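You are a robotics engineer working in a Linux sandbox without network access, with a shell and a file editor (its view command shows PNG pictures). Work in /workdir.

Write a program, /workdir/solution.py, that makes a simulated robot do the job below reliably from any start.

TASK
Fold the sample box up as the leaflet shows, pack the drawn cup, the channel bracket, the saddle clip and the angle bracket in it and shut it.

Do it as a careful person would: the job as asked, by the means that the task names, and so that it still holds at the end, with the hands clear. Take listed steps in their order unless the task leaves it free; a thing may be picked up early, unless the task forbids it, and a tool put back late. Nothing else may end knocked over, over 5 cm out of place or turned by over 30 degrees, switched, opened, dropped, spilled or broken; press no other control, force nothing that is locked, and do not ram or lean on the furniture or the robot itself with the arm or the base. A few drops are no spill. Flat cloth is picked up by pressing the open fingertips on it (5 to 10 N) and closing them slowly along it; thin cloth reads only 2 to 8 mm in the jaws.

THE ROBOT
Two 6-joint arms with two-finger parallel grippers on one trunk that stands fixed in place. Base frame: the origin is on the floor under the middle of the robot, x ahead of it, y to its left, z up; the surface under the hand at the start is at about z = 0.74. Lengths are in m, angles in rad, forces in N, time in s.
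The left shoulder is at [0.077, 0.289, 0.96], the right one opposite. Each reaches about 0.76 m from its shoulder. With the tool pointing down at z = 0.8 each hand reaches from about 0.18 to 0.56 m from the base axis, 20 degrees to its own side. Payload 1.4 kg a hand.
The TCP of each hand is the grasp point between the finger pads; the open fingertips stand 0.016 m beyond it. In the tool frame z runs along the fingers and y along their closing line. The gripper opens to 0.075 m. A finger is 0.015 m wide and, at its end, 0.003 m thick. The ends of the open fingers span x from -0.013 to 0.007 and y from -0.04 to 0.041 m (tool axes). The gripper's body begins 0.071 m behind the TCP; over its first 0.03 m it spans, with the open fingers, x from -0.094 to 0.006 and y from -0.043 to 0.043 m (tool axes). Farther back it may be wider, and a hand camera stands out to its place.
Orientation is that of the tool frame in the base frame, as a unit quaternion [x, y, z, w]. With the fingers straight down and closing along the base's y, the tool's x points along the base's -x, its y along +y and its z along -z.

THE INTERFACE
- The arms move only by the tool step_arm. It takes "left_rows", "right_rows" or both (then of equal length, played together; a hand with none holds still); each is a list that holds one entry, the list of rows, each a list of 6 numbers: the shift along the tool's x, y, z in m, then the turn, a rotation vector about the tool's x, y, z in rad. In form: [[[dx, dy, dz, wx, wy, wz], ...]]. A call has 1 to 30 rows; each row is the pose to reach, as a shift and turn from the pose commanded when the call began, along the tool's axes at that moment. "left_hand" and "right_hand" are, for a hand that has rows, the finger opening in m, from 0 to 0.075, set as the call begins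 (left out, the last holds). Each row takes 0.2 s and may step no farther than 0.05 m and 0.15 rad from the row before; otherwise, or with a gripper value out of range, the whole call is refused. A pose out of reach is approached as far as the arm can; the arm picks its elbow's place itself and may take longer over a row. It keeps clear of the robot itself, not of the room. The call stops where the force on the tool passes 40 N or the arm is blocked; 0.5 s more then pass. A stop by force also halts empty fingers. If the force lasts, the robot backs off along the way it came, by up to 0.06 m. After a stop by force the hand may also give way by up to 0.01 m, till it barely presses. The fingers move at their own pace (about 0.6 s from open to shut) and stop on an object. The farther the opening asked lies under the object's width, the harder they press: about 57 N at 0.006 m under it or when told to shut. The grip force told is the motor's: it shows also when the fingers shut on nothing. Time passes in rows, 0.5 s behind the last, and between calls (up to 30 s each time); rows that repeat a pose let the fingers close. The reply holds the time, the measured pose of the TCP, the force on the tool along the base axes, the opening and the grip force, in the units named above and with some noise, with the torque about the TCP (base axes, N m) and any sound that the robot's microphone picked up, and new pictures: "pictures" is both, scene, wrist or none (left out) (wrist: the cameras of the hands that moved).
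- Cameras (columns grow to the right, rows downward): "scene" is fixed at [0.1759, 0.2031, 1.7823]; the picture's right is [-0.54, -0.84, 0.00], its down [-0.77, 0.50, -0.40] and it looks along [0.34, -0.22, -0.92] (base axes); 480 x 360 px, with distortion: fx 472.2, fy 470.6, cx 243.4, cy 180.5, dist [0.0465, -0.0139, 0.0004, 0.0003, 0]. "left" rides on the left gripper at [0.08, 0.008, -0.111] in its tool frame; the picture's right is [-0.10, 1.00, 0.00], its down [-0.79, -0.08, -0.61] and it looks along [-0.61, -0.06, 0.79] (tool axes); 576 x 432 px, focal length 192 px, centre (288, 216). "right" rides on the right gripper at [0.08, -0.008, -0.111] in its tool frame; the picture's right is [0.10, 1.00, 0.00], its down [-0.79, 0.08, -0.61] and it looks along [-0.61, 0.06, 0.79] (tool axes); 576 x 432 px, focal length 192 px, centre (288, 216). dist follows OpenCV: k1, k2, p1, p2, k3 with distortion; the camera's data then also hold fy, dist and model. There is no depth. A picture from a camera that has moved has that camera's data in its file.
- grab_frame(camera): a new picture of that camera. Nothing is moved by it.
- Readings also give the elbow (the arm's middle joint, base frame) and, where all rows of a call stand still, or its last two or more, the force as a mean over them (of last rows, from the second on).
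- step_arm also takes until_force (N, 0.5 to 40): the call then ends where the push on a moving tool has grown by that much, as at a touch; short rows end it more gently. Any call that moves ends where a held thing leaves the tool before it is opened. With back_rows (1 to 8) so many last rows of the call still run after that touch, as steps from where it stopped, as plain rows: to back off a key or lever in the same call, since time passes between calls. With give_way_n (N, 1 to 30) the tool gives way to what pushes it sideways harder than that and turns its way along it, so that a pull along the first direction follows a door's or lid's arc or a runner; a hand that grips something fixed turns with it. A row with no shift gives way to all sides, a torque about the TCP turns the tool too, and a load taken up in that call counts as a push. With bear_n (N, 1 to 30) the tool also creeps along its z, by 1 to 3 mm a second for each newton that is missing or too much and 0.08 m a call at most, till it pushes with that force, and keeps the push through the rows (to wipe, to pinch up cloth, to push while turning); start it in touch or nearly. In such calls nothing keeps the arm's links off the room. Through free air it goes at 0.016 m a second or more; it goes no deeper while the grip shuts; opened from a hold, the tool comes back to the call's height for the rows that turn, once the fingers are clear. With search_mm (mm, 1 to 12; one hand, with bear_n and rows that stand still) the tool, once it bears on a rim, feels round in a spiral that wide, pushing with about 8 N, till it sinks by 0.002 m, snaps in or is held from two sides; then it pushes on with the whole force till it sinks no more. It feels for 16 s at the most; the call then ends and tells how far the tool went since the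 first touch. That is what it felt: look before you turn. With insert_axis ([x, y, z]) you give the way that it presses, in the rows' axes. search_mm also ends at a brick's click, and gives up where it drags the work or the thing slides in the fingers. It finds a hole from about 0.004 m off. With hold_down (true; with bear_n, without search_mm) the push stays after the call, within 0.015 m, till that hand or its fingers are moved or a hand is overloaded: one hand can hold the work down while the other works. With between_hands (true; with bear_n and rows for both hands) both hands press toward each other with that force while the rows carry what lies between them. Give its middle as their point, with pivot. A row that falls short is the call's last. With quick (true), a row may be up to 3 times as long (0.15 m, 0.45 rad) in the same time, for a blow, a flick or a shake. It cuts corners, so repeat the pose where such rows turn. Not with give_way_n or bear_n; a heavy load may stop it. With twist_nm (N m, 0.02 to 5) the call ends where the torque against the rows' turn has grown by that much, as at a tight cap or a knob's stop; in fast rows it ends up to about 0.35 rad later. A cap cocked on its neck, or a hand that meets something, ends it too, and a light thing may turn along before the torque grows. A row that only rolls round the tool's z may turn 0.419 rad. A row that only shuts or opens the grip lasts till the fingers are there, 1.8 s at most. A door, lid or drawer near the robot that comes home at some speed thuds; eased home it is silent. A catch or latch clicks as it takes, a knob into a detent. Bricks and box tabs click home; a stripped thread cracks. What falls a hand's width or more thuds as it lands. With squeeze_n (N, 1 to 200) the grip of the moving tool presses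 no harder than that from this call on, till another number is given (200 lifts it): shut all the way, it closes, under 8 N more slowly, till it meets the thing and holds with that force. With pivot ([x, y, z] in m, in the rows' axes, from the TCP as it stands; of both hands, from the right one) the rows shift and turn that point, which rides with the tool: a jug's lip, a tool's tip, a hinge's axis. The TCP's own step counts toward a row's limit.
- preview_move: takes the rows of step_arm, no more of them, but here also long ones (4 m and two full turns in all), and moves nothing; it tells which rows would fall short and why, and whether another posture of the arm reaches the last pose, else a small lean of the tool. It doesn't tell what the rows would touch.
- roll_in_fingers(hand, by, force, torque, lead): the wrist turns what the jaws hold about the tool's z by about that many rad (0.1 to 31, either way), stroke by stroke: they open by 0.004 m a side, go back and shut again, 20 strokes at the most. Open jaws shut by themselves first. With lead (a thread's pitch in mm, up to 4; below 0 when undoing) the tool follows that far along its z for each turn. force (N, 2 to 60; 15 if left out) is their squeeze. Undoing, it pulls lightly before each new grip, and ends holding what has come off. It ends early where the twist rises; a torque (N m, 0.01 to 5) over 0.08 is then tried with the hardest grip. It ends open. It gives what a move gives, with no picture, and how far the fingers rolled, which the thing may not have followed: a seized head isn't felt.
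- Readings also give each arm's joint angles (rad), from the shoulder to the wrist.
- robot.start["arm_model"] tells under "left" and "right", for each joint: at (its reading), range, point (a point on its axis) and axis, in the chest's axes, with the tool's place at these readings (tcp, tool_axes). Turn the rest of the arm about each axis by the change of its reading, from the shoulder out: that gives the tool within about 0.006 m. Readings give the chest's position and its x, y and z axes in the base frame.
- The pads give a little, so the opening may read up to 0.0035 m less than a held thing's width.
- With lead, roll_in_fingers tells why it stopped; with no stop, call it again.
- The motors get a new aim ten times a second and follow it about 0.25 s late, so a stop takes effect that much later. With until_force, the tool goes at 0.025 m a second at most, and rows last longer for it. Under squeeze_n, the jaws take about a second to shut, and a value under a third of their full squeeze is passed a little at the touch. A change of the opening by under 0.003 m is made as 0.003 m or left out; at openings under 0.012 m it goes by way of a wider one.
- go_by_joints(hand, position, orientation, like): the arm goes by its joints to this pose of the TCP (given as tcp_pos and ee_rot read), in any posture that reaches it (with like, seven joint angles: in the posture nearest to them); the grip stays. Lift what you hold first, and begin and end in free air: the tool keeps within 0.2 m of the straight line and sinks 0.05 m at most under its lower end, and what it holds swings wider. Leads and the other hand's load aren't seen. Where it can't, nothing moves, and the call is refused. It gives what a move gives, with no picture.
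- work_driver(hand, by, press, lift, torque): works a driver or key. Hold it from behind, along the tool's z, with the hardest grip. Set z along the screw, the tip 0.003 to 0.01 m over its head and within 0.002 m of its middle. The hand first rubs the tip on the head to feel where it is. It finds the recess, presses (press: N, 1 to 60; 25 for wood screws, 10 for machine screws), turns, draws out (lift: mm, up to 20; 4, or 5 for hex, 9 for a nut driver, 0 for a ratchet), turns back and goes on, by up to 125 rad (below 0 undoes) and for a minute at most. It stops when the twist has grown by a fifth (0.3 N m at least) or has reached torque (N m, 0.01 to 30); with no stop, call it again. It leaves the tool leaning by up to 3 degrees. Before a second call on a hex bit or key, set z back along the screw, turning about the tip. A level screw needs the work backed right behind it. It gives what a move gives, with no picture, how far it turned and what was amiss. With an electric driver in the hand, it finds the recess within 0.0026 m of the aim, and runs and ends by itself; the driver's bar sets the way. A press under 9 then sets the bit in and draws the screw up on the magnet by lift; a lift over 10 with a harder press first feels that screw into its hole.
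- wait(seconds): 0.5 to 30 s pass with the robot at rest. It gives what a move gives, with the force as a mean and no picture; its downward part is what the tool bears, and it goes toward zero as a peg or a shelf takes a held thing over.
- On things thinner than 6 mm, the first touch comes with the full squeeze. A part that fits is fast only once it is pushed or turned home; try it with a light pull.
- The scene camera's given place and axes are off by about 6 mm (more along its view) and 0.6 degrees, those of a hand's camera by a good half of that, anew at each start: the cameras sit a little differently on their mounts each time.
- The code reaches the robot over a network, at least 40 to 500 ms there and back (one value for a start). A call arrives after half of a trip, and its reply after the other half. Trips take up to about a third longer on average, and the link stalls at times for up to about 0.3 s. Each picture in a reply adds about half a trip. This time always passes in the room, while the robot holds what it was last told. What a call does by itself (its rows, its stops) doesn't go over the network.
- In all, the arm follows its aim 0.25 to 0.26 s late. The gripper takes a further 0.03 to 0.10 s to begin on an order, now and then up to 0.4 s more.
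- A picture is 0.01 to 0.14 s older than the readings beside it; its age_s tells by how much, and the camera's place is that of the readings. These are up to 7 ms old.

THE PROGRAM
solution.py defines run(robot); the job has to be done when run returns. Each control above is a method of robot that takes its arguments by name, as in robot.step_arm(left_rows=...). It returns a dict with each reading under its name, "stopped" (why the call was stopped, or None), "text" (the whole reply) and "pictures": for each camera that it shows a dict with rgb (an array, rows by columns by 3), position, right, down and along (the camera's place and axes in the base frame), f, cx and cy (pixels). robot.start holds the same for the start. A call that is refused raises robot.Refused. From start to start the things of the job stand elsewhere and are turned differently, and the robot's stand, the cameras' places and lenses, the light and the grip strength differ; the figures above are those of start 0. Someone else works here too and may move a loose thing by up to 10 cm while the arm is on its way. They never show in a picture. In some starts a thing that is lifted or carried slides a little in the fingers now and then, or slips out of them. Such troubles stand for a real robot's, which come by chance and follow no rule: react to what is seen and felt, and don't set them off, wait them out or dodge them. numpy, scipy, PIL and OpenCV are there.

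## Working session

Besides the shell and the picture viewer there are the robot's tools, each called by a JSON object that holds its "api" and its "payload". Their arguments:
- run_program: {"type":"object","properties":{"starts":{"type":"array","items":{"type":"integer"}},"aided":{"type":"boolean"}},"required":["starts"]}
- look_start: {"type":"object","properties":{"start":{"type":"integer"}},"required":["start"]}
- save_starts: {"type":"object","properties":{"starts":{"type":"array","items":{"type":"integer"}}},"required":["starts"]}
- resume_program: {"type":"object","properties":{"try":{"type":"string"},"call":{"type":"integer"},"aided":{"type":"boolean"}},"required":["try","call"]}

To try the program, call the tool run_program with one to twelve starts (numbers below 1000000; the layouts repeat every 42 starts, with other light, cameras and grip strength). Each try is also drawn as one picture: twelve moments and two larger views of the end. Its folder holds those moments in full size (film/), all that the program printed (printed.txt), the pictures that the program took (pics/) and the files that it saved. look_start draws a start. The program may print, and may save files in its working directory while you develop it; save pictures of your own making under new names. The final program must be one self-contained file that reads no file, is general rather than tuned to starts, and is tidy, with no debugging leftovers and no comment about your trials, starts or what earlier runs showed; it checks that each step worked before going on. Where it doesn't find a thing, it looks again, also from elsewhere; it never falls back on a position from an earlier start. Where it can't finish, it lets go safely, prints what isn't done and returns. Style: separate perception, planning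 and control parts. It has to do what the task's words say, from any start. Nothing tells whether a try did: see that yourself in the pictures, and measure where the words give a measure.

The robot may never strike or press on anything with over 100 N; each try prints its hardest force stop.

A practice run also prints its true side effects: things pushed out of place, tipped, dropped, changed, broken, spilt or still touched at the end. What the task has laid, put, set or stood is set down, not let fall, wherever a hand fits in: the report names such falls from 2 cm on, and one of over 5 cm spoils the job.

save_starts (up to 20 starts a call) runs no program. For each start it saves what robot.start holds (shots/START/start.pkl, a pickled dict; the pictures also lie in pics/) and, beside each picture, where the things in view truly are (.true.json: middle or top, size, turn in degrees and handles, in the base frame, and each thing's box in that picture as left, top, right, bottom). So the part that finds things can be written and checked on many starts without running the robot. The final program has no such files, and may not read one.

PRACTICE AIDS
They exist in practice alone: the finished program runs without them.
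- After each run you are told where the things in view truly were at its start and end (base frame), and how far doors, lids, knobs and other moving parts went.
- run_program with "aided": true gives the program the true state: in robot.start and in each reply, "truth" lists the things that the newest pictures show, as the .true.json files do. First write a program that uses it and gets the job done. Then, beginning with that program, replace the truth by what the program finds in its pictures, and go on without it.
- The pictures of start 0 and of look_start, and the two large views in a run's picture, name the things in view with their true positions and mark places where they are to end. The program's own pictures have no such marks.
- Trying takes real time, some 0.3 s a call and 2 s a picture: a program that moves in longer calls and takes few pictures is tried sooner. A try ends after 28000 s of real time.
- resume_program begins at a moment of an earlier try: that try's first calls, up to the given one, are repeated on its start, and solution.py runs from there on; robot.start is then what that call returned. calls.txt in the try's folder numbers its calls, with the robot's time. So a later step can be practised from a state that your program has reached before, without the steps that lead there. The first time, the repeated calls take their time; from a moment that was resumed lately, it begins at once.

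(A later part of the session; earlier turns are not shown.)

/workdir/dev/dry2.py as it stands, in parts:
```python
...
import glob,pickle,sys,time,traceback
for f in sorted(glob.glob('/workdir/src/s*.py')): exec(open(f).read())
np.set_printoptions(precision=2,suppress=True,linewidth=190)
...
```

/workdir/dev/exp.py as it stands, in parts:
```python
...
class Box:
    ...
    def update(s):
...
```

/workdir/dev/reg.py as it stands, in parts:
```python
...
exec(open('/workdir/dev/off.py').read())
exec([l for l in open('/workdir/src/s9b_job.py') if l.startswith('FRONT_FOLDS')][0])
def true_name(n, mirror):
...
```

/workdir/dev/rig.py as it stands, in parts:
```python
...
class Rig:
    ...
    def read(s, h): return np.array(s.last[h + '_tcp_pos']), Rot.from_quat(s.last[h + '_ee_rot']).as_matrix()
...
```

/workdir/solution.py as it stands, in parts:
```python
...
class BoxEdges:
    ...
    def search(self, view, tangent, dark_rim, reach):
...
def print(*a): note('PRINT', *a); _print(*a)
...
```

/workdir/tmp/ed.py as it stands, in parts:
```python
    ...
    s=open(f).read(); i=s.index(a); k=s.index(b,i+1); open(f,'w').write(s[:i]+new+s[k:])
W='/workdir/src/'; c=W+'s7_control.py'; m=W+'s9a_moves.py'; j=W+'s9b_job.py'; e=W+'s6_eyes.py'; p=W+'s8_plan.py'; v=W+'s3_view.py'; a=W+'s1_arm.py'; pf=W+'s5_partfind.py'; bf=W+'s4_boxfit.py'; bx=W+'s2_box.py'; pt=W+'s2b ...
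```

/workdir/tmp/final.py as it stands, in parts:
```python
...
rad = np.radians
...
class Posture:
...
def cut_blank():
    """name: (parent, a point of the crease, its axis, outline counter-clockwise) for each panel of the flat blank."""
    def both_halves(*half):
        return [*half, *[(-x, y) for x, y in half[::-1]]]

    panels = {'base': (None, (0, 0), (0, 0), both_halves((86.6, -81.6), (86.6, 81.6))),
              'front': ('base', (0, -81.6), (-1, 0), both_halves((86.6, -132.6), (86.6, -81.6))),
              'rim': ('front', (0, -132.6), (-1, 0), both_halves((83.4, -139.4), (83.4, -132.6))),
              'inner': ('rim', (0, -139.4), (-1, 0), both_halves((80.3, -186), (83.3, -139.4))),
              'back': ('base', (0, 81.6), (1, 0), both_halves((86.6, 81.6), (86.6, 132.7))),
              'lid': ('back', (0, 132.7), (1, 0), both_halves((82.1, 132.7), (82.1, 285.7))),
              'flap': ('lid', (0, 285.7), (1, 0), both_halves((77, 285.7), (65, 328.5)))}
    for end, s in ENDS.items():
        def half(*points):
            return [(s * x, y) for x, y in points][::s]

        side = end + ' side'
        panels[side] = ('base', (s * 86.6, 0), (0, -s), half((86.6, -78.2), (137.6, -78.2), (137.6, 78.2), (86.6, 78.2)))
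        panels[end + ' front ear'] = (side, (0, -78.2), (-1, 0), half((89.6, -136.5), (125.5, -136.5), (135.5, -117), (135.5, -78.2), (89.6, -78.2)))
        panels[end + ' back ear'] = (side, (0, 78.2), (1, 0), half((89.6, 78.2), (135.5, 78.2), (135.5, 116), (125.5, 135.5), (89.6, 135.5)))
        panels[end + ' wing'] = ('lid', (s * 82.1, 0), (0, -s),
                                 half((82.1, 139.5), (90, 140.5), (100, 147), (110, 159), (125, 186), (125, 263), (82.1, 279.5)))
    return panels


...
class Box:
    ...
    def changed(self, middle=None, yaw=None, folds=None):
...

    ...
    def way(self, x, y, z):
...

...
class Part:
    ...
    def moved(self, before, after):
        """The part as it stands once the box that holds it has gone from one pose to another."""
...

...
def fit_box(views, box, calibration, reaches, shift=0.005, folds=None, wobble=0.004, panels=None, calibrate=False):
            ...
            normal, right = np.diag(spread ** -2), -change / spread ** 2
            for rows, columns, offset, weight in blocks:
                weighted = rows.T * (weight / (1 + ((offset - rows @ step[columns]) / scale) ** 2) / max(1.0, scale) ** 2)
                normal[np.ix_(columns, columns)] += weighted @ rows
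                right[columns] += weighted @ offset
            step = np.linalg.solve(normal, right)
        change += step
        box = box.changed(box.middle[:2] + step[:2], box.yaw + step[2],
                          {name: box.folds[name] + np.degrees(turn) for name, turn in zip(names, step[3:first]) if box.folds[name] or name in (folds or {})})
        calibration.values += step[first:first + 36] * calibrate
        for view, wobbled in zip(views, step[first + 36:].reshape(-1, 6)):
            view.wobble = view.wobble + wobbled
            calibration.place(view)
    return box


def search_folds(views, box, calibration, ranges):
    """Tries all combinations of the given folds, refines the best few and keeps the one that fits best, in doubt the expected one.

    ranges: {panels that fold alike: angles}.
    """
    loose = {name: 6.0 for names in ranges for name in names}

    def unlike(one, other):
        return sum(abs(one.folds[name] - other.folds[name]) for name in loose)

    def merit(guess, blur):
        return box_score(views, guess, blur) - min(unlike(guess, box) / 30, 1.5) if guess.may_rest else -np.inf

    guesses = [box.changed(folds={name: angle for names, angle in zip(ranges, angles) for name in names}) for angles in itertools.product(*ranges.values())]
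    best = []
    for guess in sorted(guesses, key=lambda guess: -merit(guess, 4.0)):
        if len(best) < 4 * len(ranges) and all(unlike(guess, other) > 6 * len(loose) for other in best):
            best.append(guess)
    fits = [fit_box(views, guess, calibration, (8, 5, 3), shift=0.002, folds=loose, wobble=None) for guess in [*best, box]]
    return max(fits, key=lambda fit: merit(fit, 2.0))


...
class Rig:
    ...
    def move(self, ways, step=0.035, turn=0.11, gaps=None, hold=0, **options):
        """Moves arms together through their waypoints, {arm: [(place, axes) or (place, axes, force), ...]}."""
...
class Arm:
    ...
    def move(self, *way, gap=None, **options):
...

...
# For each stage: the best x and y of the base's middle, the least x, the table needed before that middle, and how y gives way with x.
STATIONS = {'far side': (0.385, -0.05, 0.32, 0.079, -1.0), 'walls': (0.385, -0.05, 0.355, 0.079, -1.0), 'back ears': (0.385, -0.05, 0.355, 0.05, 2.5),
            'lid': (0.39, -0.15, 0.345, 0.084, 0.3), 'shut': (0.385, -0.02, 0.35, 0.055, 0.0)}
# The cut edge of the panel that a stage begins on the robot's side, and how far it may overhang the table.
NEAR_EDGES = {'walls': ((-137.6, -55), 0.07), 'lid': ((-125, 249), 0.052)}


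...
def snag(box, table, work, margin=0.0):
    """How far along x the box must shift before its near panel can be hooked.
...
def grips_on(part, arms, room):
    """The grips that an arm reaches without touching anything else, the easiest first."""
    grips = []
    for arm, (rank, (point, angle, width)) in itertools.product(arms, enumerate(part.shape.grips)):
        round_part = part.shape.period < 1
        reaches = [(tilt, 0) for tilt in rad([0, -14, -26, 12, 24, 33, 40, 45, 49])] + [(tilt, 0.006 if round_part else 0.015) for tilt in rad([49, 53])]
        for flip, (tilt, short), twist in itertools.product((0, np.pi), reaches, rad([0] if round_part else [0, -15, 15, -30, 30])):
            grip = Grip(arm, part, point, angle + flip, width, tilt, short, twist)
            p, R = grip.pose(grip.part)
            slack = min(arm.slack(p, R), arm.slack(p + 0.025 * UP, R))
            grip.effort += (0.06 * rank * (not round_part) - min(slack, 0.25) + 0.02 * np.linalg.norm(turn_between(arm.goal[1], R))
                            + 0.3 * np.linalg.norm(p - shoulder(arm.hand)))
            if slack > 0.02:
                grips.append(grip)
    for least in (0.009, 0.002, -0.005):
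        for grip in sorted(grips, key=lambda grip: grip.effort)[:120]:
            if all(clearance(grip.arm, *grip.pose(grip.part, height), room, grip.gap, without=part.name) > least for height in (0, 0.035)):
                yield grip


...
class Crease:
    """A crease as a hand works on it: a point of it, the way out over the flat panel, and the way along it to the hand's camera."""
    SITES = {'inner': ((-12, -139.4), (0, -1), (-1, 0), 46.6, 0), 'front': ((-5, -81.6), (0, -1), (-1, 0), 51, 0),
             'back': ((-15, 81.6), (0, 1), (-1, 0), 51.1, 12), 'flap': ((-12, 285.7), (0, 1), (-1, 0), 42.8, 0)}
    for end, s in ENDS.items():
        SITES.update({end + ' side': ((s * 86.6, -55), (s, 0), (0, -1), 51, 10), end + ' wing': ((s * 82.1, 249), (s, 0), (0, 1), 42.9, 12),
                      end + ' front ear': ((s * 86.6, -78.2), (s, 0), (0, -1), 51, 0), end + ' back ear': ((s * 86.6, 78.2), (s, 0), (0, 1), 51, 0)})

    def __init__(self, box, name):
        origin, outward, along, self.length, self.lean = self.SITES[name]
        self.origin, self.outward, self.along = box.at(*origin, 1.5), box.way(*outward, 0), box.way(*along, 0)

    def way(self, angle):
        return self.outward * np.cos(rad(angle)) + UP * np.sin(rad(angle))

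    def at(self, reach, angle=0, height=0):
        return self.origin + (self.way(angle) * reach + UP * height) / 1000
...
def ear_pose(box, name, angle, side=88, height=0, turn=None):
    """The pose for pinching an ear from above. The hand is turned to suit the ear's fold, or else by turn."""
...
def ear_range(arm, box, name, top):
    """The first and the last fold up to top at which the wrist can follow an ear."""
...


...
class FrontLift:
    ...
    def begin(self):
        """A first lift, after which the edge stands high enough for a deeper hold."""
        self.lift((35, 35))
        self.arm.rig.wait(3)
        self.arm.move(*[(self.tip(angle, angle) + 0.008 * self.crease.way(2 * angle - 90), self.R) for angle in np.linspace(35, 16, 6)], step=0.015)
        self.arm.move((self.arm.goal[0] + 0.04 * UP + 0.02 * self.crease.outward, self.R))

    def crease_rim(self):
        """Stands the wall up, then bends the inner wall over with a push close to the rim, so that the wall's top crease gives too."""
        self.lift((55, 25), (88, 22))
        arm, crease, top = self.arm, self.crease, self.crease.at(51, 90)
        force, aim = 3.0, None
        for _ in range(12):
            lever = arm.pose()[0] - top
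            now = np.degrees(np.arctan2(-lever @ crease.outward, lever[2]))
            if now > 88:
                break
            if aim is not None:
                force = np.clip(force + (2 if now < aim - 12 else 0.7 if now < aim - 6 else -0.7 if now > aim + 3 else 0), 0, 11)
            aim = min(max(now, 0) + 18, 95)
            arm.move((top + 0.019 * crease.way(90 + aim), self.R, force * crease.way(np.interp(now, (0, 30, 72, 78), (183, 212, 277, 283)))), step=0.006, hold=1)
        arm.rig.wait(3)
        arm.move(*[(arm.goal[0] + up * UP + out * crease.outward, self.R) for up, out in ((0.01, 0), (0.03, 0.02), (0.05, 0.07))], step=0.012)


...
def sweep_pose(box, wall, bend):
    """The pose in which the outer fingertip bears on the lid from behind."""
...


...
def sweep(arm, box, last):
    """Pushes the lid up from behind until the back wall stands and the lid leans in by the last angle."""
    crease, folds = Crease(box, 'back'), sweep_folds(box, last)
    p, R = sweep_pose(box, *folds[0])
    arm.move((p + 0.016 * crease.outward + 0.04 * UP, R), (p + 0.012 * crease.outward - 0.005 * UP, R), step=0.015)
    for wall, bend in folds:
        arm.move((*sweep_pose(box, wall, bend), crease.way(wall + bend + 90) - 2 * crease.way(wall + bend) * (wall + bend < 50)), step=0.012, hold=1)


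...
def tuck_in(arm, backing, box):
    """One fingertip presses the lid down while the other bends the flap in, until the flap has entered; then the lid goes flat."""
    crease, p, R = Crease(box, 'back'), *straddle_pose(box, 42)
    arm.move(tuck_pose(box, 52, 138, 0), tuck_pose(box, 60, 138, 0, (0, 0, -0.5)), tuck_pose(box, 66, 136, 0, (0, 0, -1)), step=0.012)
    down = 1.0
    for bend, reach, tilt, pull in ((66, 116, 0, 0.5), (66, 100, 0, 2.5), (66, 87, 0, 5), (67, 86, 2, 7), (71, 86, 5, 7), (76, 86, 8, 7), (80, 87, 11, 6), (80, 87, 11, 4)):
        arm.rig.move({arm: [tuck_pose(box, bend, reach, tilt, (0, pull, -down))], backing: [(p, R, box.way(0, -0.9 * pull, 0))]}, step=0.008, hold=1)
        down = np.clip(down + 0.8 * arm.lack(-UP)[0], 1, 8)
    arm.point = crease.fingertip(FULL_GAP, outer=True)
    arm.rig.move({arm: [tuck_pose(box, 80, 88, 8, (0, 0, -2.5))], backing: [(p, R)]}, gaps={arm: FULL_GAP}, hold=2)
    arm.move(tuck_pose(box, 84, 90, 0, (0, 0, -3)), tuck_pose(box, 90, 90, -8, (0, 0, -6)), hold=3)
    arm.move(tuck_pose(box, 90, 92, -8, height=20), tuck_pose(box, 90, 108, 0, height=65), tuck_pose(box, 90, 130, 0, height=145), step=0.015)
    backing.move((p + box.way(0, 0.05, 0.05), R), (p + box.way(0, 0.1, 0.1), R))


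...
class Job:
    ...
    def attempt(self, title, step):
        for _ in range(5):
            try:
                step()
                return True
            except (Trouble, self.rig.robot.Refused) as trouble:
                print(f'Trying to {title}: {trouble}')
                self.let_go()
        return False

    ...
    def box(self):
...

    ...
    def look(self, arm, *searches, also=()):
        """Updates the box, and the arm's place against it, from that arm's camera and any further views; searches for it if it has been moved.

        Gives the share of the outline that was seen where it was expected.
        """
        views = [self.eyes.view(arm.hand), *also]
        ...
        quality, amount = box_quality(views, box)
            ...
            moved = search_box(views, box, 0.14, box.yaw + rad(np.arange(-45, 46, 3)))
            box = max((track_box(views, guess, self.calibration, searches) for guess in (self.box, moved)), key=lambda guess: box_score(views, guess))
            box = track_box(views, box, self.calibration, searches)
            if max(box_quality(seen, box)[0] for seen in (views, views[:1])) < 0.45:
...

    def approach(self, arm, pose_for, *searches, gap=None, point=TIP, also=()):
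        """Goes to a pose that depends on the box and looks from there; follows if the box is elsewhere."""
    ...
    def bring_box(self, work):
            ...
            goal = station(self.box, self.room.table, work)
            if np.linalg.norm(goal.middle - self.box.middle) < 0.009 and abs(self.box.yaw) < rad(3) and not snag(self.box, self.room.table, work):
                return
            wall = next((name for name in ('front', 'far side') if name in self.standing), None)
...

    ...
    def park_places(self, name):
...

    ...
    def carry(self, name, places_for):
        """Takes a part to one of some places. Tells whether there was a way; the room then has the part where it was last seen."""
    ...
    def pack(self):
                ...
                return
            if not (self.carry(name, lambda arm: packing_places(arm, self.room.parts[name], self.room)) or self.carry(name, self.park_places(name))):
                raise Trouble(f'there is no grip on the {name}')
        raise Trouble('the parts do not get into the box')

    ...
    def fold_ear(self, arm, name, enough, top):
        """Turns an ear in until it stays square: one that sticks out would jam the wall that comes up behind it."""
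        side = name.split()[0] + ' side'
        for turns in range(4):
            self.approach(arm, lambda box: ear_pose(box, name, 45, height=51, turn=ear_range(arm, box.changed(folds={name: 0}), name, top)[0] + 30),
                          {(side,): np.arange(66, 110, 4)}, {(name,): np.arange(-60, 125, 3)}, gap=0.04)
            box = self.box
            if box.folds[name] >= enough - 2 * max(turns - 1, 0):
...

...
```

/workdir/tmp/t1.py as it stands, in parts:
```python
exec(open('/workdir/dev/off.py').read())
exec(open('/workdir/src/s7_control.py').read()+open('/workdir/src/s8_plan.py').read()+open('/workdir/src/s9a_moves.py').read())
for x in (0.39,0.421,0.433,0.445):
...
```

```bash
cd /workdir; python3 - <<'P'
import glob
def sub(f,a,b):
    f='/workdir/src/'+f; s=open(f).read(); assert s.count(a)==1,(f,a,s.count(a)); open(f,'w').write(s.replace(a,b))
sub('s2_box.py',"panels[end + ' front ear'] = (side, (0, -78.2), (-1, 0), half(","panels[end + ' front ear'] = (side, (0, -78.2), (-1, 0),\n                                      half(")
sub('s2_box.py',"panels[end + ' back ear'] = (side, (0, 78.2), (1, 0), half(","panels[end + ' back ear'] = (side, (0, 78.2), (1, 0),\n                                     half(")
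sub('s4_boxfit.py',"zip(names, step[3:first]) if box.folds[name]","zip(names, step[3:first])\n                           if box.folds[name]")
sub('s4_boxfit.py',"for name in names}) for angles in itertools","for name in names})\n               for angles in itertools")
sub('s8_plan.py',"""STATIONS = {'far side': (0.385, -0.05, 0.32, 0.079, -1.0), 'walls': (0.385, -0.05, 0.355, 0.079, -1.0), 'back ears': (0.385, -0.05, 0.355, 0.05, 2.5),
            'lid': (0.39, -0.15, 0.345, 0.084, 0.3), 'shut':""","""STATIONS = {'far side': (0.385, -0.05, 0.32, 0.079, -1.0),
            'walls': (0.385, -0.05, 0.355, 0.079, -1.0),
            'back ears': (0.385, -0.05, 0.355, 0.05, 2.5),
            'lid': (0.39, -0.15, 0.345, 0.084, 0.3),
            'shut':""")
sub('s8_plan.py',"reaches = [(tilt, 0) for tilt in rad([0, -14, -26, 12, 24, 33, 40, 45, 49])] + [(tilt, 0.006 if round_part else 0.015) for tilt in rad([49, 53])]",
 "reaches = ([(tilt, 0) for tilt in rad([0, -14, -26, 12, 24, 33, 40, 45, 49])]\n                   + [(tilt, 0.006 if round_part else 0.015) for tilt in rad([49, 53])])")
sub('s9a_moves.py',"""SITES.update({end + ' side': ((s * 86.6, -55), (s, 0), (0, -1), 51, 10), end + ' wing': ((s * 82.1, 249), (s, 0), (0, 1), 42.9, 12),
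                      end + ' front ear': ((s * 86.6, -78.2), (s, 0), (0, -1), 51, 0), end + ' back ear'""","""SITES.update({end + ' side': ((s * 86.6, -55), (s, 0), (0, -1), 51, 10),
                      end + ' wing': ((s * 82.1, 249), (s, 0), (0, 1), 42.9, 12),
                      end + ' front ear': ((s * 86.6, -78.2), (s, 0), (0, -1), 51, 0),
                      end + ' back ear'""")
sub('s9a_moves.py',"self.R) for angle in np.linspace(35, 16, 6)], step=0.015)","self.R)\n                        for angle in np.linspace(35, 16, 6)], step=0.015)")
sub('s9a_moves.py',"""            arm.move((top + 0.019 * crease.way(90 + aim), self.R, force * crease.way(np.interp(now, (0, 30, 72, 78), (183, 212, 277, 283)))), step=0.006, hold=1)
""","""            way = crease.way(np.interp(now, (0, 30, 72, 78), (183, 212, 277, 283)))
            arm.move((top + 0.019 * crease.way(90 + aim), self.R, force * way), step=0.006, hold=1)
""")
sub('s9a_moves.py',"""        arm.move((*sweep_pose(box, wall, bend), crease.way(wall + bend + 90) - 2 * crease.way(wall + bend) * (wall + bend < 50)), step=0.012, hold=1)
""","""        force = crease.way(wall + bend + 90) - 2 * crease.way(wall + bend) * (wall + bend < 50)
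        arm.move((*sweep_pose(box, wall, bend), force), step=0.012, hold=1)
""")
sub('s9a_moves.py',"(67, 86, 2, 7), (71, 86, 5, 7),","(67, 86, 2, 7),\n                                    (71, 86, 5, 7),")
sub('s9a_moves.py',"(0, pull, -down))], backing: [(p, R, box.way(0, -0.9 * pull, 0))]}","(0, pull, -down))],\n                      backing: [(p, R, box.way(0, -0.9 * pull, 0))]}")
sub('s9b_job.py',"for guess in (self.box, moved)), key=lambda","for guess in (self.box, moved)),\n                      key=lambda")
sub('s9b_job.py',"""            if np.linalg.norm(goal.middle - self.box.middle) < 0.009 and abs(self.box.yaw) < rad(3) and not snag(self.box, self.room.table, work):
""","""            there = np.linalg.norm(goal.middle - self.box.middle) < 0.009 and abs(self.box.yaw) < rad(3)
            if there and not snag(self.box, self.room.table, work):
""")
sub('s9b_job.py',"self.room.parts[name], self.room)) or self.carry(name, self.park_places(name))):","self.room.parts[name], self.room))\n                    or self.carry(name, self.park_places(name))):")
sub('s9b_job.py',"""        side = name.split()[0] + ' side'
        for turns in range(4):
            self.approach(arm, lambda box: ear_pose(box, name, 45, height=51, turn=ear_range(arm, box.changed(folds={name: 0}), name, top)[0] + 30),
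                          {(side,): np.arange(66, 110, 4)}, {(name,): np.arange(-60, 125, 3)}, gap=0.04)
""","""        def over_ear(box):
            return ear_pose(box, name, 45, height=51, turn=ear_range(arm, box.changed(folds={name: 0}), name, top)[0] + 30)

        side = name.split()[0] + ' side'
        for turns in range(4):
            self.approach(arm, over_ear, {(side,): np.arange(66, 110, 4)}, {(name,): np.arange(-60, 125, 3)}, gap=0.04)
""")
sub('s9b_job.py',"except (Trouble, self.rig.robot.Refused) as trouble:","except (Trouble, ValueError, self.rig.robot.Refused) as trouble:")
sub('s9b_job.py','''"""Updates the box, and the arm's place against it, from that arm's camera and any further views; searches for it if it has been moved.

        Gives the share of the outline that was seen where it was expected.''','''"""Updates the box, and the arm's place against it, from that arm's camera and any further views.

        Searches for it if it has been moved. Gives the share of the outline that was seen where it was expected.''')
for f in sorted(glob.glob('/workdir/src/s*.py')):
    s=open(f).read().rstrip('\n')+('\n' if f.endswith('job.py') else '\n\n\n'); open(f,'w').write(s)
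P
cat src/s*.py > tmp/final.py; python3 -c "exec(open('/workdir/tmp/final.py').read())"; awk 'length>140' tmp/final.py | wc -l; diff <(cat tmp/src_run070/s*.py) tmp/final.py | grep -c '^[<>]'; (timeout 300 python3 dev/dry2.py 10 21 3 2>&1 | tail -6)
```

```text
10
66
21 edge 0.15 t1119 calls 537 looks 75 cpu 42 char0 drar0 drar0 char0 sadl14 angl26 angl0
     wall::travel room -0.003; flap::travel room -0.003; flap::stroke tall 0.007; wall::lift_by_wing arms 0.014; lid::tuck_in arms 0.024
3 edge 0.19 t1074 calls 515 looks 70 cpu 34 char0 sadl12 drar0 char0 sadl0 angl0
     wall::travel room -0.003; flap::travel room -0.003; wall::lift_by_wing arms 0.011; lid::tuck_in arms 0.024
```

```bash
cd /workdir; cat src/s*.py > solution.py; md5sum solution.py; cp solution.py tmp/final_v1.py; python3 - <<'P'
import glob,re,collections,random
L=collections.defaultdict(list); used=set()
for d in glob.glob('/workdir/runs/*_start*'):
    m=re.search(r'(\d+)_start(\d+)',d); r,s=int(m[1]),int(m[2]); used.add(s)
    if r in (64,66,68,69): L[s%42].append(r)
print({k:sorted(L[k]) for k in range(42)})
order=sorted(range(42),key=lambda k:(max(L[k] or [0]),random.random()))
random.seed(5)
starts=[k+42*random.randrange(100,23000) for k in order]
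assert not set(starts)&used
for i in range(0,42,12): print(starts[i:i+12],order[i:i+12])
P
```

```text
c8c95331d778aacd40ab206cc5a31618  solution.py
{0: [], 1: [], 2: [64], 3: [69], 4: [64], 5: [69], 6: [], 7: [64], 8: [69], 9: [69], 10: [66], 11: [64, 69], 12: [66], 13: [64], 14: [66, 69], 15: [66, 69], 16: [64], 17: [66], 18: [64], 19: [66], 20: [66], 21: [64, 69], 22: [66, 68, 69], 23: [64], 24: [66, 68], 25: [66, 69], 26: [64], 27: [66, 69], 28: [68], 29: [68], 30: [68], 31: [64], 32: [68], 33: [68, 69], 34: [68], 35: [68], 36: [68], 37: [66], 38: [68], 39: [68], 40: [], 41: [64]}
[861468, 355780, 497616, 954409, 901553, 733697, 44131, 645012, 346933, 897337, 75574, 220042] [6, 40, 0, 1, 23, 41, 31, 18, 13, 7, 16, 4]
[159980, 515870, 649752, 343528, 528229, 752533, 144542, 794069, 347370, 22242, 302476, 565936] [2, 26, 12, 10, 37, 19, 20, 17, 30, 24, 34, 28]
[388874, 254808, 540197, 223847, 103233, 195206, 854621, 853953, 616414, 178550, 186201, 6669] [38, 36, 35, 29, 39, 32, 5, 9, 22, 8, 15, 33]
[11522, 292471, 300723, 232439, 233331, 402345] [14, 25, 3, 11, 21, 27]
```

{"api": "run_program", "payload": {"starts": [861468,355780,497616,954409,901553,733697,44131,645012,346933,897337,75574,220042], "aided": false}}

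```text
start 861468: the program ran to its end; ended at 1589 s after 969 calls; force stops 0; side effects: none; picture: runs/071_start861468/film.png
truly, at the start (base frame, m): sample box middle [0.461, 0.151, 0.741], turned 171.0 degrees; drawn cup middle [0.374, -0.275, 0.749], turned -31.0 degrees; sample box inside top [0.461, 0.15, 0.743], turned 171.0 degrees; channel bracket middle [0.622, -0.192, 0.749], turned -22.0 degrees; saddle clip middle [0.364, 0.365, 0.749], turned -74.0 degrees; angle bracket middle [0.561, 0.384, 0.749], turned -179.0 degrees; sample box right front ear middle [0.367, 0.275, 0.741], turned to -0.0 degrees (shut 90.0, open 0.0); sample box right lid wing middle [0.327, -0.043, 0.741], turned to 0.0 degrees (shut 90.0, open 0.0); sample box right side middle [0.35, 0.169, 0.741], turned to 0.0 degrees (shut 90.0, open 0.0); sample box right back ear middle [0.333, 0.064, 0.741], turned to 0.0 degrees (shut 90.0, open 0.0); sample box front wall middle [0.478, 0.257, 0.741], turned to -0.0 degrees (shut 90.0, open 0.0); sample box wall top middle [0.483, 0.286, 0.741], turned to -0.0 degrees (shut 90.0, open 0.0); sample box lid middle [0.428, -0.055, 0.741], turned to 0.0 degrees (shut 90.0, open 0.0); sample box lid flap middle [0.412, -0.152, 0.741], turned to 0.0 degrees (shut 90.0, open 0.0); sample box inner wall middle [0.487, 0.314, 0.741], turned to -0.0 degrees (shut 90.0, open 0.0); sample box back wall middle [0.444, 0.045, 0.741], turned to -0.0 degrees (shut 90.0, open 0.0)
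truly, at the end (base frame, m): sample box middle [0.402, 0.023, 0.741], turned 180.0 degrees; sample box inside top [0.402, 0.021, 0.743], turned 180.0 degrees; sample box wall top middle [0.402, 0.101, 0.792], turned to 91.8 degrees (shut 90.0, open 0.0); sample box front wall middle [0.402, 0.105, 0.767], turned to 89.4 degrees (shut 90.0, open 0.0); sample box inner wall middle [0.402, 0.097, 0.767], turned to 87.4 degrees (shut 90.0, open 0.0); sample box lid flap middle [0.402, 0.094, 0.765], turned to 88.0 degrees (shut 90.0, open 0.0); sample box right back ear middle [0.343, -0.055, 0.767], turned to 89.7 degrees (shut 90.0, open 0.0); sample box back wall middle [0.401, -0.059, 0.767], turned to 90.2 degrees (shut 90.0, open 0.0); sample box right side middle [0.315, 0.023, 0.767], turned to 89.5 degrees (shut 90.0, open 0.0); sample box right lid wing middle [0.32, 0.021, 0.77], turned to 90.5 degrees (shut 90.0, open 0.0); sample box lid middle [0.401, 0.018, 0.789], turned to 92.2 degrees (shut 90.0, open 0.0)
truly, parts that move: sample box right front ear turns from 90 (shut) to 0 (open) degrees: -0 at the start, -27.9 to 151.8 on the way, 89.6 at the end; sample box right lid wing turns from 90 (shut) to 0 (open) degrees: 0 at the start, 0 to 170.6 on the way, 90.5 at the end; sample box right side turns from 90 (shut) to 0 (open) degrees: 0 at the start, 0 to 146.9 on the way, 89.5 at the end; sample box right back ear turns from 90 (shut) to 0 (open) degrees: 0 at the start, -27.9 to 161.9 on the way, 89.7 at the end; sample box front wall turns from 90 (shut) to 0 (open) degrees: -0 at the start, -0.2 to 90.6 on the way, 89.4 at the end; sample box wall top turns from 90 (shut) to 0 (open) degrees: -0 at the start, -0.6 to 98.2 on the way, 91.8 at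 the end; sample box lid turns from 90 (shut) to 0 (open) degrees: 0 at the start, -1.4 to 92.2 on the way, 92.2 at the end; sample box lid flap turns from 90 (shut) to 0 (open) degrees: 0 at the start, 0 to 113.9 on the way, 88 at the end
The box is folded, packed and shut.

start 355780: the program ran to its end; ended at 1644 s after 901 calls; force stops 0; side effects: none; picture: runs/071_start355780/film.png
truly, at the start (base frame, m): sample box middle [0.407, -0.031, 0.741], turned -6.0 degrees; drawn cup middle [0.383, -0.358, 0.749], turned 87.0 degrees; sample box inside top [0.407, -0.029, 0.743], turned -6.0 degrees; channel bracket middle [0.32, -0.323, 0.749], turned 113.0 degrees; saddle clip middle [0.374, 0.359, 0.749], turned -81.0 degrees; angle bracket middle [0.492, 0.403, 0.749], turned 139.0 degrees; sample box left front ear middle [0.284, -0.126, 0.741], turned to -0.0 degrees (shut 90.0, open 0.0); sample box left back ear middle [0.307, 0.087, 0.741], turned to 0.0 degrees (shut 90.0, open 0.0); sample box left lid wing middle [0.328, 0.191, 0.741], turned to 0.0 degrees (shut 90.0, open 0.0); sample box front wall middle [0.395, -0.137, 0.741], turned to -0.0 degrees (shut 90.0, open 0.0); sample box wall top middle [0.392, -0.166, 0.741], turned to -0.0 degrees (shut 90.0, open 0.0); sample box inner wall middle [0.389, -0.194, 0.741], turned to -0.0 degrees (shut 90.0, open 0.0); sample box left side middle [0.295, -0.019, 0.741], turned to 0.0 degrees (shut 90.0, open 0.0); sample box back wall middle [0.418, 0.076, 0.741], turned to -0.0 degrees (shut 90.0, open 0.0); sample box lid middle [0.429, 0.177, 0.741], turned to 0.0 degrees (shut 90.0, open 0.0); sample box right front ear middle [0.507, -0.149, 0.741], turned to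 -0.0 degrees (shut 90.0, open 0.0)
truly, at the end (base frame, m): sample box middle [0.373, -0.028, 0.741], turned 1.0 degrees; channel bracket middle [0.338, -0.053, 0.752], turned 130.0 degrees; sample box wall top middle [0.374, -0.107, 0.792], turned to 93.7 degrees (shut 90.0, open 0.0); sample box front wall middle [0.374, -0.11, 0.767], turned to 89.5 degrees (shut 90.0, open 0.0); sample box inner wall middle [0.374, -0.103, 0.767], turned to 85.4 degrees (shut 90.0, open 0.0); sample box lid flap middle [0.374, -0.099, 0.768], turned to 86.1 degrees (shut 90.0, open 0.0); sample box left back ear middle [0.315, 0.049, 0.767], turned to 90.0 degrees (shut 90.0, open 0.0); sample box back wall middle [0.373, 0.054, 0.767], turned to 87.7 degrees (shut 90.0, open 0.0); sample box left side middle [0.287, -0.029, 0.767], turned to 89.7 degrees (shut 90.0, open 0.0); sample box left lid wing middle [0.292, -0.025, 0.771], turned to 90.8 degrees (shut 90.0, open 0.0); sample box lid middle [0.373, -0.021, 0.791], turned to 93.6 degrees (shut 90.0, open 0.0)
truly, parts that move: sample box left front ear turns from 90 (shut) to 0 (open) degrees: -0 at the start, -48.4 to 152.7 on the way, 89.6 at the end; sample box left back ear turns from 90 (shut) to 0 (open) degrees: 0 at the start, -48.4 to 160.9 on the way, 90 at the end; sample box left lid wing turns from 90 (shut) to 0 (open) degrees: 0 at the start, 0 to 169.3 on the way, 90.8 at the end; sample box front wall turns from 90 (shut) to 0 (open) degrees: -0 at the start, -0.2 to 90.5 on the way, 89.5 at the end; sample box wall top turns from 90 (shut) to 0 (open) degrees: -0 at the start, -0.1 to 98 on the way, 93.7 at the end; sample box inner wall turns from 90 (shut) to 0 (open) degrees: -0 at the start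, -0 to 111.3 on the way, 85.4 at the end; sample box left side turns from 90 (shut) to 0 (open) degrees: 0 at the start, 0 to 152.2 on the way, 89.7 at the end; sample box back wall turns from 90 (shut) to 0 (open) degrees: -0 at the start, -0.9 to 90.5 on the way, 87.7 at the end
The box is folded, packed and shut.

start 497616: the program ran to its end; ended at 1767 s after 963 calls; force stops 0; side effects: none; picture: runs/071_start497616/film.png
truly, at the start (base frame, m): sample box middle [0.474, -0.088, 0.741], turned 23.0 degrees; drawn cup middle [0.479, -0.415, 0.749], turned -137.0 degrees; sample box inside top [0.474, -0.086, 0.743], turned 23.0 degrees; channel bracket middle [0.3, -0.337, 0.749], turned 178.0 degrees; saddle clip middle [0.436, 0.286, 0.749], turned -151.0 degrees; angle bracket middle [0.644, 0.26, 0.749], turned -145.0 degrees; sample box left side middle [0.371, -0.132, 0.741], turned to 0.0 degrees (shut 90.0, open 0.0); sample box left back ear middle [0.329, -0.033, 0.741], turned to 0.0 degrees (shut 90.0, open 0.0); sample box left front ear middle [0.413, -0.23, 0.741], turned to -0.0 degrees (shut 90.0, open 0.0); sample box back wall middle [0.432, 0.011, 0.741], turned to -0.0 degrees (shut 90.0, open 0.0); sample box left lid wing middle [0.297, 0.068, 0.741], turned to 0.0 degrees (shut 90.0, open 0.0); sample box front wall middle [0.516, -0.186, 0.741], turned to -0.0 degrees (shut 90.0, open 0.0); sample box wall top middle [0.528, -0.213, 0.741], turned to -0.0 degrees (shut 90.0, open 0.0); sample box inner wall middle [0.539, -0.239, 0.741], turned to -0.0 degrees (shut 90.0, open 0.0); sample box lid flap middle [0.354, 0.195, 0.741], turned to 0.0 degrees (shut 90.0, open 0.0); sample box lid middle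 [0.392, 0.105, 0.741], turned to 0.0 degrees (shut 90.0, open 0.0)
truly, at the end (base frame, m): sample box middle [0.387, -0.026, 0.741], turned -1.0 degrees; channel bracket middle [0.353, -0.046, 0.752], turned 145.0 degrees; sample box wall top middle [0.386, -0.105, 0.792], turned to 93.7 degrees (shut 90.0, open 0.0); sample box front wall middle [0.386, -0.108, 0.767], turned to 89.5 degrees (shut 90.0, open 0.0); sample box inner wall middle [0.386, -0.101, 0.767], turned to 85.5 degrees (shut 90.0, open 0.0); sample box lid flap middle [0.386, -0.096, 0.766], turned to 85.4 degrees (shut 90.0, open 0.0); sample box left back ear middle [0.331, 0.053, 0.767], turned to 89.6 degrees (shut 90.0, open 0.0); sample box back wall middle [0.389, 0.056, 0.767], turned to 87.7 degrees (shut 90.0, open 0.0); sample box left side middle [0.301, -0.025, 0.767], turned to 89.7 degrees (shut 90.0, open 0.0); sample box left lid wing middle [0.305, -0.02, 0.77], turned to 90.5 degrees (shut 90.0, open 0.0); sample box lid middle [0.387, -0.019, 0.79], turned to 94.4 degrees (shut 90.0, open 0.0)
truly, parts that move: sample box left side turns from 90 (shut) to 0 (open) degrees: 0 at the start, 0 to 152.2 on the way, 89.7 at the end; sample box left back ear turns from 90 (shut) to 0 (open) degrees: 0 at the start, -48.6 to 160.3 on the way, 89.6 at the end; sample box left front ear turns from 90 (shut) to 0 (open) degrees: -0 at the start, -48.7 to 152.2 on the way, 89.6 at the end; sample box back wall turns from 90 (shut) to 0 (open) degrees: -0 at the start, -1.4 to 90.5 on the way, 87.7 at the end; sample box left lid wing turns from 90 (shut) to 0 (open) degrees: 0 at the start, 0 to 167.3 on the way, 90.5 at the end; sample box front wall turns from 90 (shut) to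 0 (open) degrees: -0 at the start, -0.2 to 90.6 on the way, 89.5 at the end; sample box wall top turns from 90 (shut) to 0 (open) degrees: -0 at the start, -0.4 to 98.2 on the way, 93.7 at the end; sample box inner wall turns from 90 (shut) to 0 (open) degrees: -0 at the start, -0 to 111.4 on the way, 85.5 at the end
The box is folded, packed and shut.

start 954409: the program ran to its end; ended at 1736 s after 863 calls; force stops 0; side effects: none; picture: runs/071_start954409/film.png
truly, at the start (base frame, m): sample box middle [0.376, -0.045, 0.741], turned 19.0 degrees; drawn cup middle [0.338, -0.408, 0.749], turned -27.0 degrees; sample box inside top [0.375, -0.043, 0.743], turned 19.0 degrees; channel bracket middle [0.311, -0.281, 0.749], turned 162.0 degrees; saddle clip middle [0.591, 0.391, 0.749], turned -37.0 degrees; angle bracket middle [0.369, 0.363, 0.749], turned -59.0 degrees; sample box left side middle [0.27, -0.082, 0.741], turned to 0.0 degrees (shut 90.0, open 0.0); sample box left front ear middle [0.306, -0.183, 0.741], turned to -0.0 degrees (shut 90.0, open 0.0); sample box front wall middle [0.412, -0.146, 0.741], turned to -0.0 degrees (shut 90.0, open 0.0); sample box wall top middle [0.421, -0.173, 0.741], turned to -0.0 degrees (shut 90.0, open 0.0); sample box inner wall middle [0.431, -0.2, 0.741], turned to -0.0 degrees (shut 90.0, open 0.0); sample box left back ear middle [0.235, 0.019, 0.741], turned to 0.0 degrees (shut 90.0, open 0.0); sample box back wall middle [0.34, 0.057, 0.741], turned to -0.0 degrees (shut 90.0, open 0.0); sample box right side middle [0.482, -0.007, 0.741], turned to -0.0 degrees (shut 90.0, open 0.0); sample box right front ear middle [0.517, -0.109, 0.741], turned to -0.0 degrees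 (shut 90.0, open 0.0); sample box right back ear middle [0.446, 0.093, 0.741], turned to 0.0 degrees (shut 90.0, open 0.0)
truly, at the end (base frame, m): sample box middle [0.385, -0.021, 0.741], turned 0.0 degrees; sample box inside top [0.385, -0.019, 0.743], turned 0.0 degrees; channel bracket middle [0.349, -0.047, 0.752], turned 146.0 degrees; sample box wall top middle [0.385, -0.1, 0.792], turned to 94.0 degrees (shut 90.0, open 0.0); sample box front wall middle [0.385, -0.103, 0.767], turned to 89.5 degrees (shut 90.0, open 0.0); sample box inner wall middle [0.385, -0.096, 0.767], turned to 85.2 degrees (shut 90.0, open 0.0); sample box lid flap middle [0.385, -0.091, 0.767], turned to 85.6 degrees (shut 90.0, open 0.0); sample box left back ear middle [0.328, 0.057, 0.767], turned to 89.6 degrees (shut 90.0, open 0.0); sample box back wall middle [0.386, 0.062, 0.767], turned to 87.7 degrees (shut 90.0, open 0.0); sample box left side middle [0.299, -0.021, 0.767], turned to 89.7 degrees (shut 90.0, open 0.0); sample box left lid wing middle [0.304, -0.016, 0.77], turned to 90.8 degrees (shut 90.0, open 0.0); sample box lid middle [0.385, -0.014, 0.79], turned to 94.1 degrees (shut 90.0, open 0.0)
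truly, parts that move: sample box left side turns from 90 (shut) to 0 (open) degrees: 0 at the start, 0 to 148.1 on the way, 89.7 at the end; sample box left front ear turns from 90 (shut) to 0 (open) degrees: -0 at the start, -33 to 152.3 on the way, 89.6 at the end; sample box front wall turns from 90 (shut) to 0 (open) degrees: -0 at the start, -0.2 to 90.6 on the way, 89.5 at the end; sample box wall top turns from 90 (shut) to 0 (open) degrees: -0 at the start, -0.6 to 97.6 on the way, 94 at the end; sample box inner wall turns from 90 (shut) to 0 (open) degrees: -0 at the start, -0 to 110.9 on the way, 85.2 at the end; sample box left back ear turns from 90 (shut) to 0 (open) degrees: 0 at the start, -33 to 162.4 on the way, 89.6 at the end; sample box back wall turns from 90 (shut) to 0 (open) degrees: -0 at the start, -0.5 to 90.6 on the way, 87.7 at the end; sample box right side turns from 90 (shut) to 0 (open) degrees: -0 at the start, -0 to 151.2 on the way, 89.7 at the end
The box is folded, packed and shut.

start 901553: the program ran to its end; ended at 1538 s after 930 calls; force stops 0; side effects: none; picture: runs/071_start901553/film.png
truly, at the start (base frame, m): sample box middle [0.451, 0.016, 0.741], turned 173.0 degrees; drawn cup middle [0.51, -0.348, 0.749], turned 27.0 degrees; sample box inside top [0.451, 0.014, 0.743], turned 173.0 degrees; channel bracket middle [0.627, -0.213, 0.749], turned 52.0 degrees; saddle clip middle [0.708, 0.313, 0.749], turned -62.0 degrees; angle bracket middle [0.541, 0.335, 0.749], turned -41.0 degrees; sample box lid flap middle [0.412, -0.288, 0.741], turned to 0.0 degrees (shut 90.0, open 0.0); sample box right lid wing middle [0.323, -0.182, 0.741], turned to 0.0 degrees (shut 90.0,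 open 0.0); sample box lid middle [0.424, -0.192, 0.741], turned to 0.0 degrees (shut 90.0, open 0.0); sample box left lid wing middle [0.525, -0.208, 0.741], turned to 0.0 degrees (shut 90.0, open 0.0); sample box right front ear middle [0.354, 0.137, 0.741], turned to -0.0 degrees (shut 90.0, open 0.0); sample box inner wall middle [0.473, 0.179, 0.741], turned to -0.0 degrees (shut 90.0, open 0.0)
truly, at the end (base frame, m): sample box middle [0.394, 0.017, 0.741], turned 179.0 degrees; sample box inside top [0.394, 0.015, 0.743], turned 179.0 degrees; sample box wall top middle [0.395, 0.096, 0.792], turned to 91.3 degrees (shut 90.0, open 0.0); sample box front wall middle [0.395, 0.099, 0.767], turned to 89.4 degrees (shut 90.0, open 0.0); sample box inner wall middle [0.395, 0.092, 0.767], turned to 87.9 degrees (shut 90.0, open 0.0); sample box lid flap middle [0.395, 0.088, 0.765], turned to 88.1 degrees (shut 90.0, open 0.0); sample box right back ear middle [0.334, -0.06, 0.767], turned to 89.8 degrees (shut 90.0, open 0.0); sample box back wall middle [0.392, -0.064, 0.767], turned to 90.3 degrees (shut 90.0, open 0.0); sample box right side middle [0.307, 0.019, 0.767], turned to 89.5 degrees (shut 90.0, open 0.0); sample box right lid wing middle [0.312, 0.016, 0.769], turned to 89.9 degrees (shut 90.0, open 0.0); sample box lid middle [0.394, 0.012, 0.789], turned to 92.2 degrees (shut 90.0, open 0.0)
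truly, parts that move: sample box lid flap turns from 90 (shut) to 0 (open) degrees: 0 at the start, 0 to 114 on the way, 88.1 at the end; sample box right lid wing turns from 90 (shut) to 0 (open) degrees: 0 at the start, 0 to 166.8 on the way, 89.9 at the end; sample box lid turns from 90 (shut) to 0 (open) degrees: 0 at the start, -1.2 to 92.2 on the way, 92.2 at the end; sample box left lid wing turns from 90 (shut) to 0 (open) degrees: 0 at the start, 0 to 169.2 on the way, 98.8 at the end; sample box right front ear turns from 90 (shut) to 0 (open) degrees: -0 at the start, -27.9 to 152 on the way, 89.6 at the end; sample box inner wall turns from 90 (shut) to 0 (open) degrees: -0 at the start, -0.4 to 110.1 on the way, 87.9 at the end; sample box right back ear turns from 90 (shut) to 0 (open) degrees: 0 at the start, -27.9 to 161.6 on the way, 89.8 at the end; sample box back wall turns from 90 (shut) to 0 (open) degrees: -0 at the start, -1.4 to 90.5 on the way, 90.3 at the end
The box is folded, packed and shut.

start 733697: the program ran to its end; ended at 1599 s after 873 calls; force stops 0; side effects: none; picture: runs/071_start733697/film.png
truly, at the start (base frame, m): sample box middle [0.457, 0.004, 0.741], turned -28.0 degrees; drawn cup middle [0.629, -0.256, 0.749], turned -53.0 degrees; sample box inside top [0.458, 0.005, 0.743], turned -28.0 degrees; channel bracket middle [0.704, -0.267, 0.749], turned -51.0 degrees; saddle clip middle [0.473, 0.388, 0.749], turned 76.0 degrees; angle bracket middle [0.587, 0.394, 0.749], turned -178.0 degrees; sample box left side middle [0.358, 0.056, 0.741], turned to 0.0 degrees (shut 90.0, open 0.0); sample box left back ear middle [0.408, 0.151, 0.741], turned to 0.0 degrees (shut 90.0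, open 0.0); sample box left front ear middle [0.308, -0.039, 0.741], turned to -0.0 degrees (shut 90.0, open 0.0); sample box left lid wing middle [0.467, 0.239, 0.741], turned to 0.0 degrees (shut 90.0, open 0.0); sample box back wall middle [0.508, 0.098, 0.741], turned to -0.0 degrees (shut 90.0, open 0.0); sample box front wall middle [0.407, -0.091, 0.741], turned to -0.0 degrees (shut 90.0, open 0.0); sample box lid middle [0.555, 0.189, 0.741], turned to 0.0 degrees (shut 90.0, open 0.0); sample box wall top middle [0.393, -0.116, 0.741], turned to -0.0 degrees (shut 90.0, open 0.0); sample box inner wall middle [0.38, -0.142, 0.741], turned to -0.0 degrees (shut 90.0, open 0.0); sample box right side middle [0.556, -0.049, 0.741], turned to 0.0 degrees (shut 90.0, open 0.0)
truly, at the end (base frame, m): sample box middle [0.382, -0.027, 0.741], turned 0.0 degrees; channel bracket middle [0.344, -0.049, 0.752], turned -34.0 degrees; sample box wall top middle [0.382, -0.106, 0.792], turned to 93.7 degrees (shut 90.0, open 0.0); sample box front wall middle [0.382, -0.109, 0.767], turned to 89.5 degrees (shut 90.0, open 0.0); sample box inner wall middle [0.382, -0.102, 0.767], turned to 85.5 degrees (shut 90.0, open 0.0); sample box lid flap middle [0.382, -0.098, 0.768], turned to 86.3 degrees (shut 90.0, open 0.0); sample box left back ear middle [0.325, 0.051, 0.767], turned to 90.0 degrees (shut 90.0, open 0.0); sample box back wall middle [0.383, 0.055, 0.767], turned to 87.7 degrees (shut 90.0, open 0.0); sample box left side middle [0.296, -0.027, 0.767], turned to 89.7 degrees (shut 90.0, open 0.0); sample box left lid wing middle [0.301, -0.023, 0.771], turned to 90.7 degrees (shut 90.0, open 0.0); sample box lid middle [0.382, -0.02, 0.791], turned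 to 93.5 degrees (shut 90.0, open 0.0)
truly, parts that move: sample box left side turns from 90 (shut) to 0 (open) degrees: 0 at the start, 0 to 146.9 on the way, 89.7 at the end; sample box left back ear turns from 90 (shut) to 0 (open) degrees: 0 at the start, -27.9 to 161.3 on the way, 90 at the end; sample box left front ear turns from 90 (shut) to 0 (open) degrees: -0 at the start, -28 to 151.9 on the way, 89.6 at the end; sample box left lid wing turns from 90 (shut) to 0 (open) degrees: 0 at the start, 0 to 170.8 on the way, 90.7 at the end; sample box back wall turns from 90 (shut) to 0 (open) degrees: -0 at the start, -1.4 to 90.6 on the way, 87.7 at the end; sample box front wall turns from 90 (shut) to 0 (open) degrees: -0 at the start, -0.2 to 90.5 on the way, 89.5 at the end; sample box lid turns from 90 (shut) to 0 (open) degrees: 0 at the start, -1.3 to 93.5 on the way, 93.5 at the end; sample box wall top turns from 90 (shut) to 0 (open) degrees: -0 at the start, -0.2 to 98.3 on the way, 93.7 at the end
The box is folded, packed and shut.

start 44131: the program ran to its end; ended at 1481 s after 912 calls; force stops 0; side effects: none; picture: runs/071_start44131/film.png
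truly, at the start (base frame, m): sample box middle [0.466, 0.073, 0.741], turned 13.0 degrees; drawn cup middle [0.4, -0.329, 0.749], turned 19.0 degrees; sample box inside top [0.466, 0.074, 0.743], turned 13.0 degrees; channel bracket middle [0.284, -0.233, 0.749], turned -25.0 degrees; saddle clip middle [0.249, 0.302, 0.749], turned 111.0 degrees; angle bracket middle [0.465, 0.457, 0.749], turned -88.0 degrees; sample box left lid wing middle [0.319, 0.256, 0.741], turned to 0.0 degrees (shut 90.0, open 0.0); sample box left back ear middle [0.333, 0.151, 0.741], turned to 0.0 degrees (shut 90.0, open 0.0); sample box left front ear middle [0.382, -0.058, 0.741], turned to -0.0 degrees (shut 90.0, open 0.0); sample box lid middle [0.418, 0.276, 0.741], turned to 0.0 degrees (shut 90.0, open 0.0); sample box left side middle [0.357, 0.047, 0.741], turned to 0.0 degrees (shut 90.0, open 0.0); sample box back wall middle [0.442, 0.177, 0.741], turned to -0.0 degrees (shut 90.0, open 0.0); sample box lid flap middle [0.396, 0.371, 0.741], turned to 0.0 degrees (shut 90.0, open 0.0); sample box right lid wing middle [0.517, 0.303, 0.741], turned to 0.0 degrees (shut 90.0, open 0.0); sample box front wall middle [0.491, -0.032, 0.741], turned to -0.0 degrees (shut 90.0, open 0.0); sample box wall top middle [0.497, -0.06, 0.741], turned to -0.0 degrees (shut 90.0, open 0.0)
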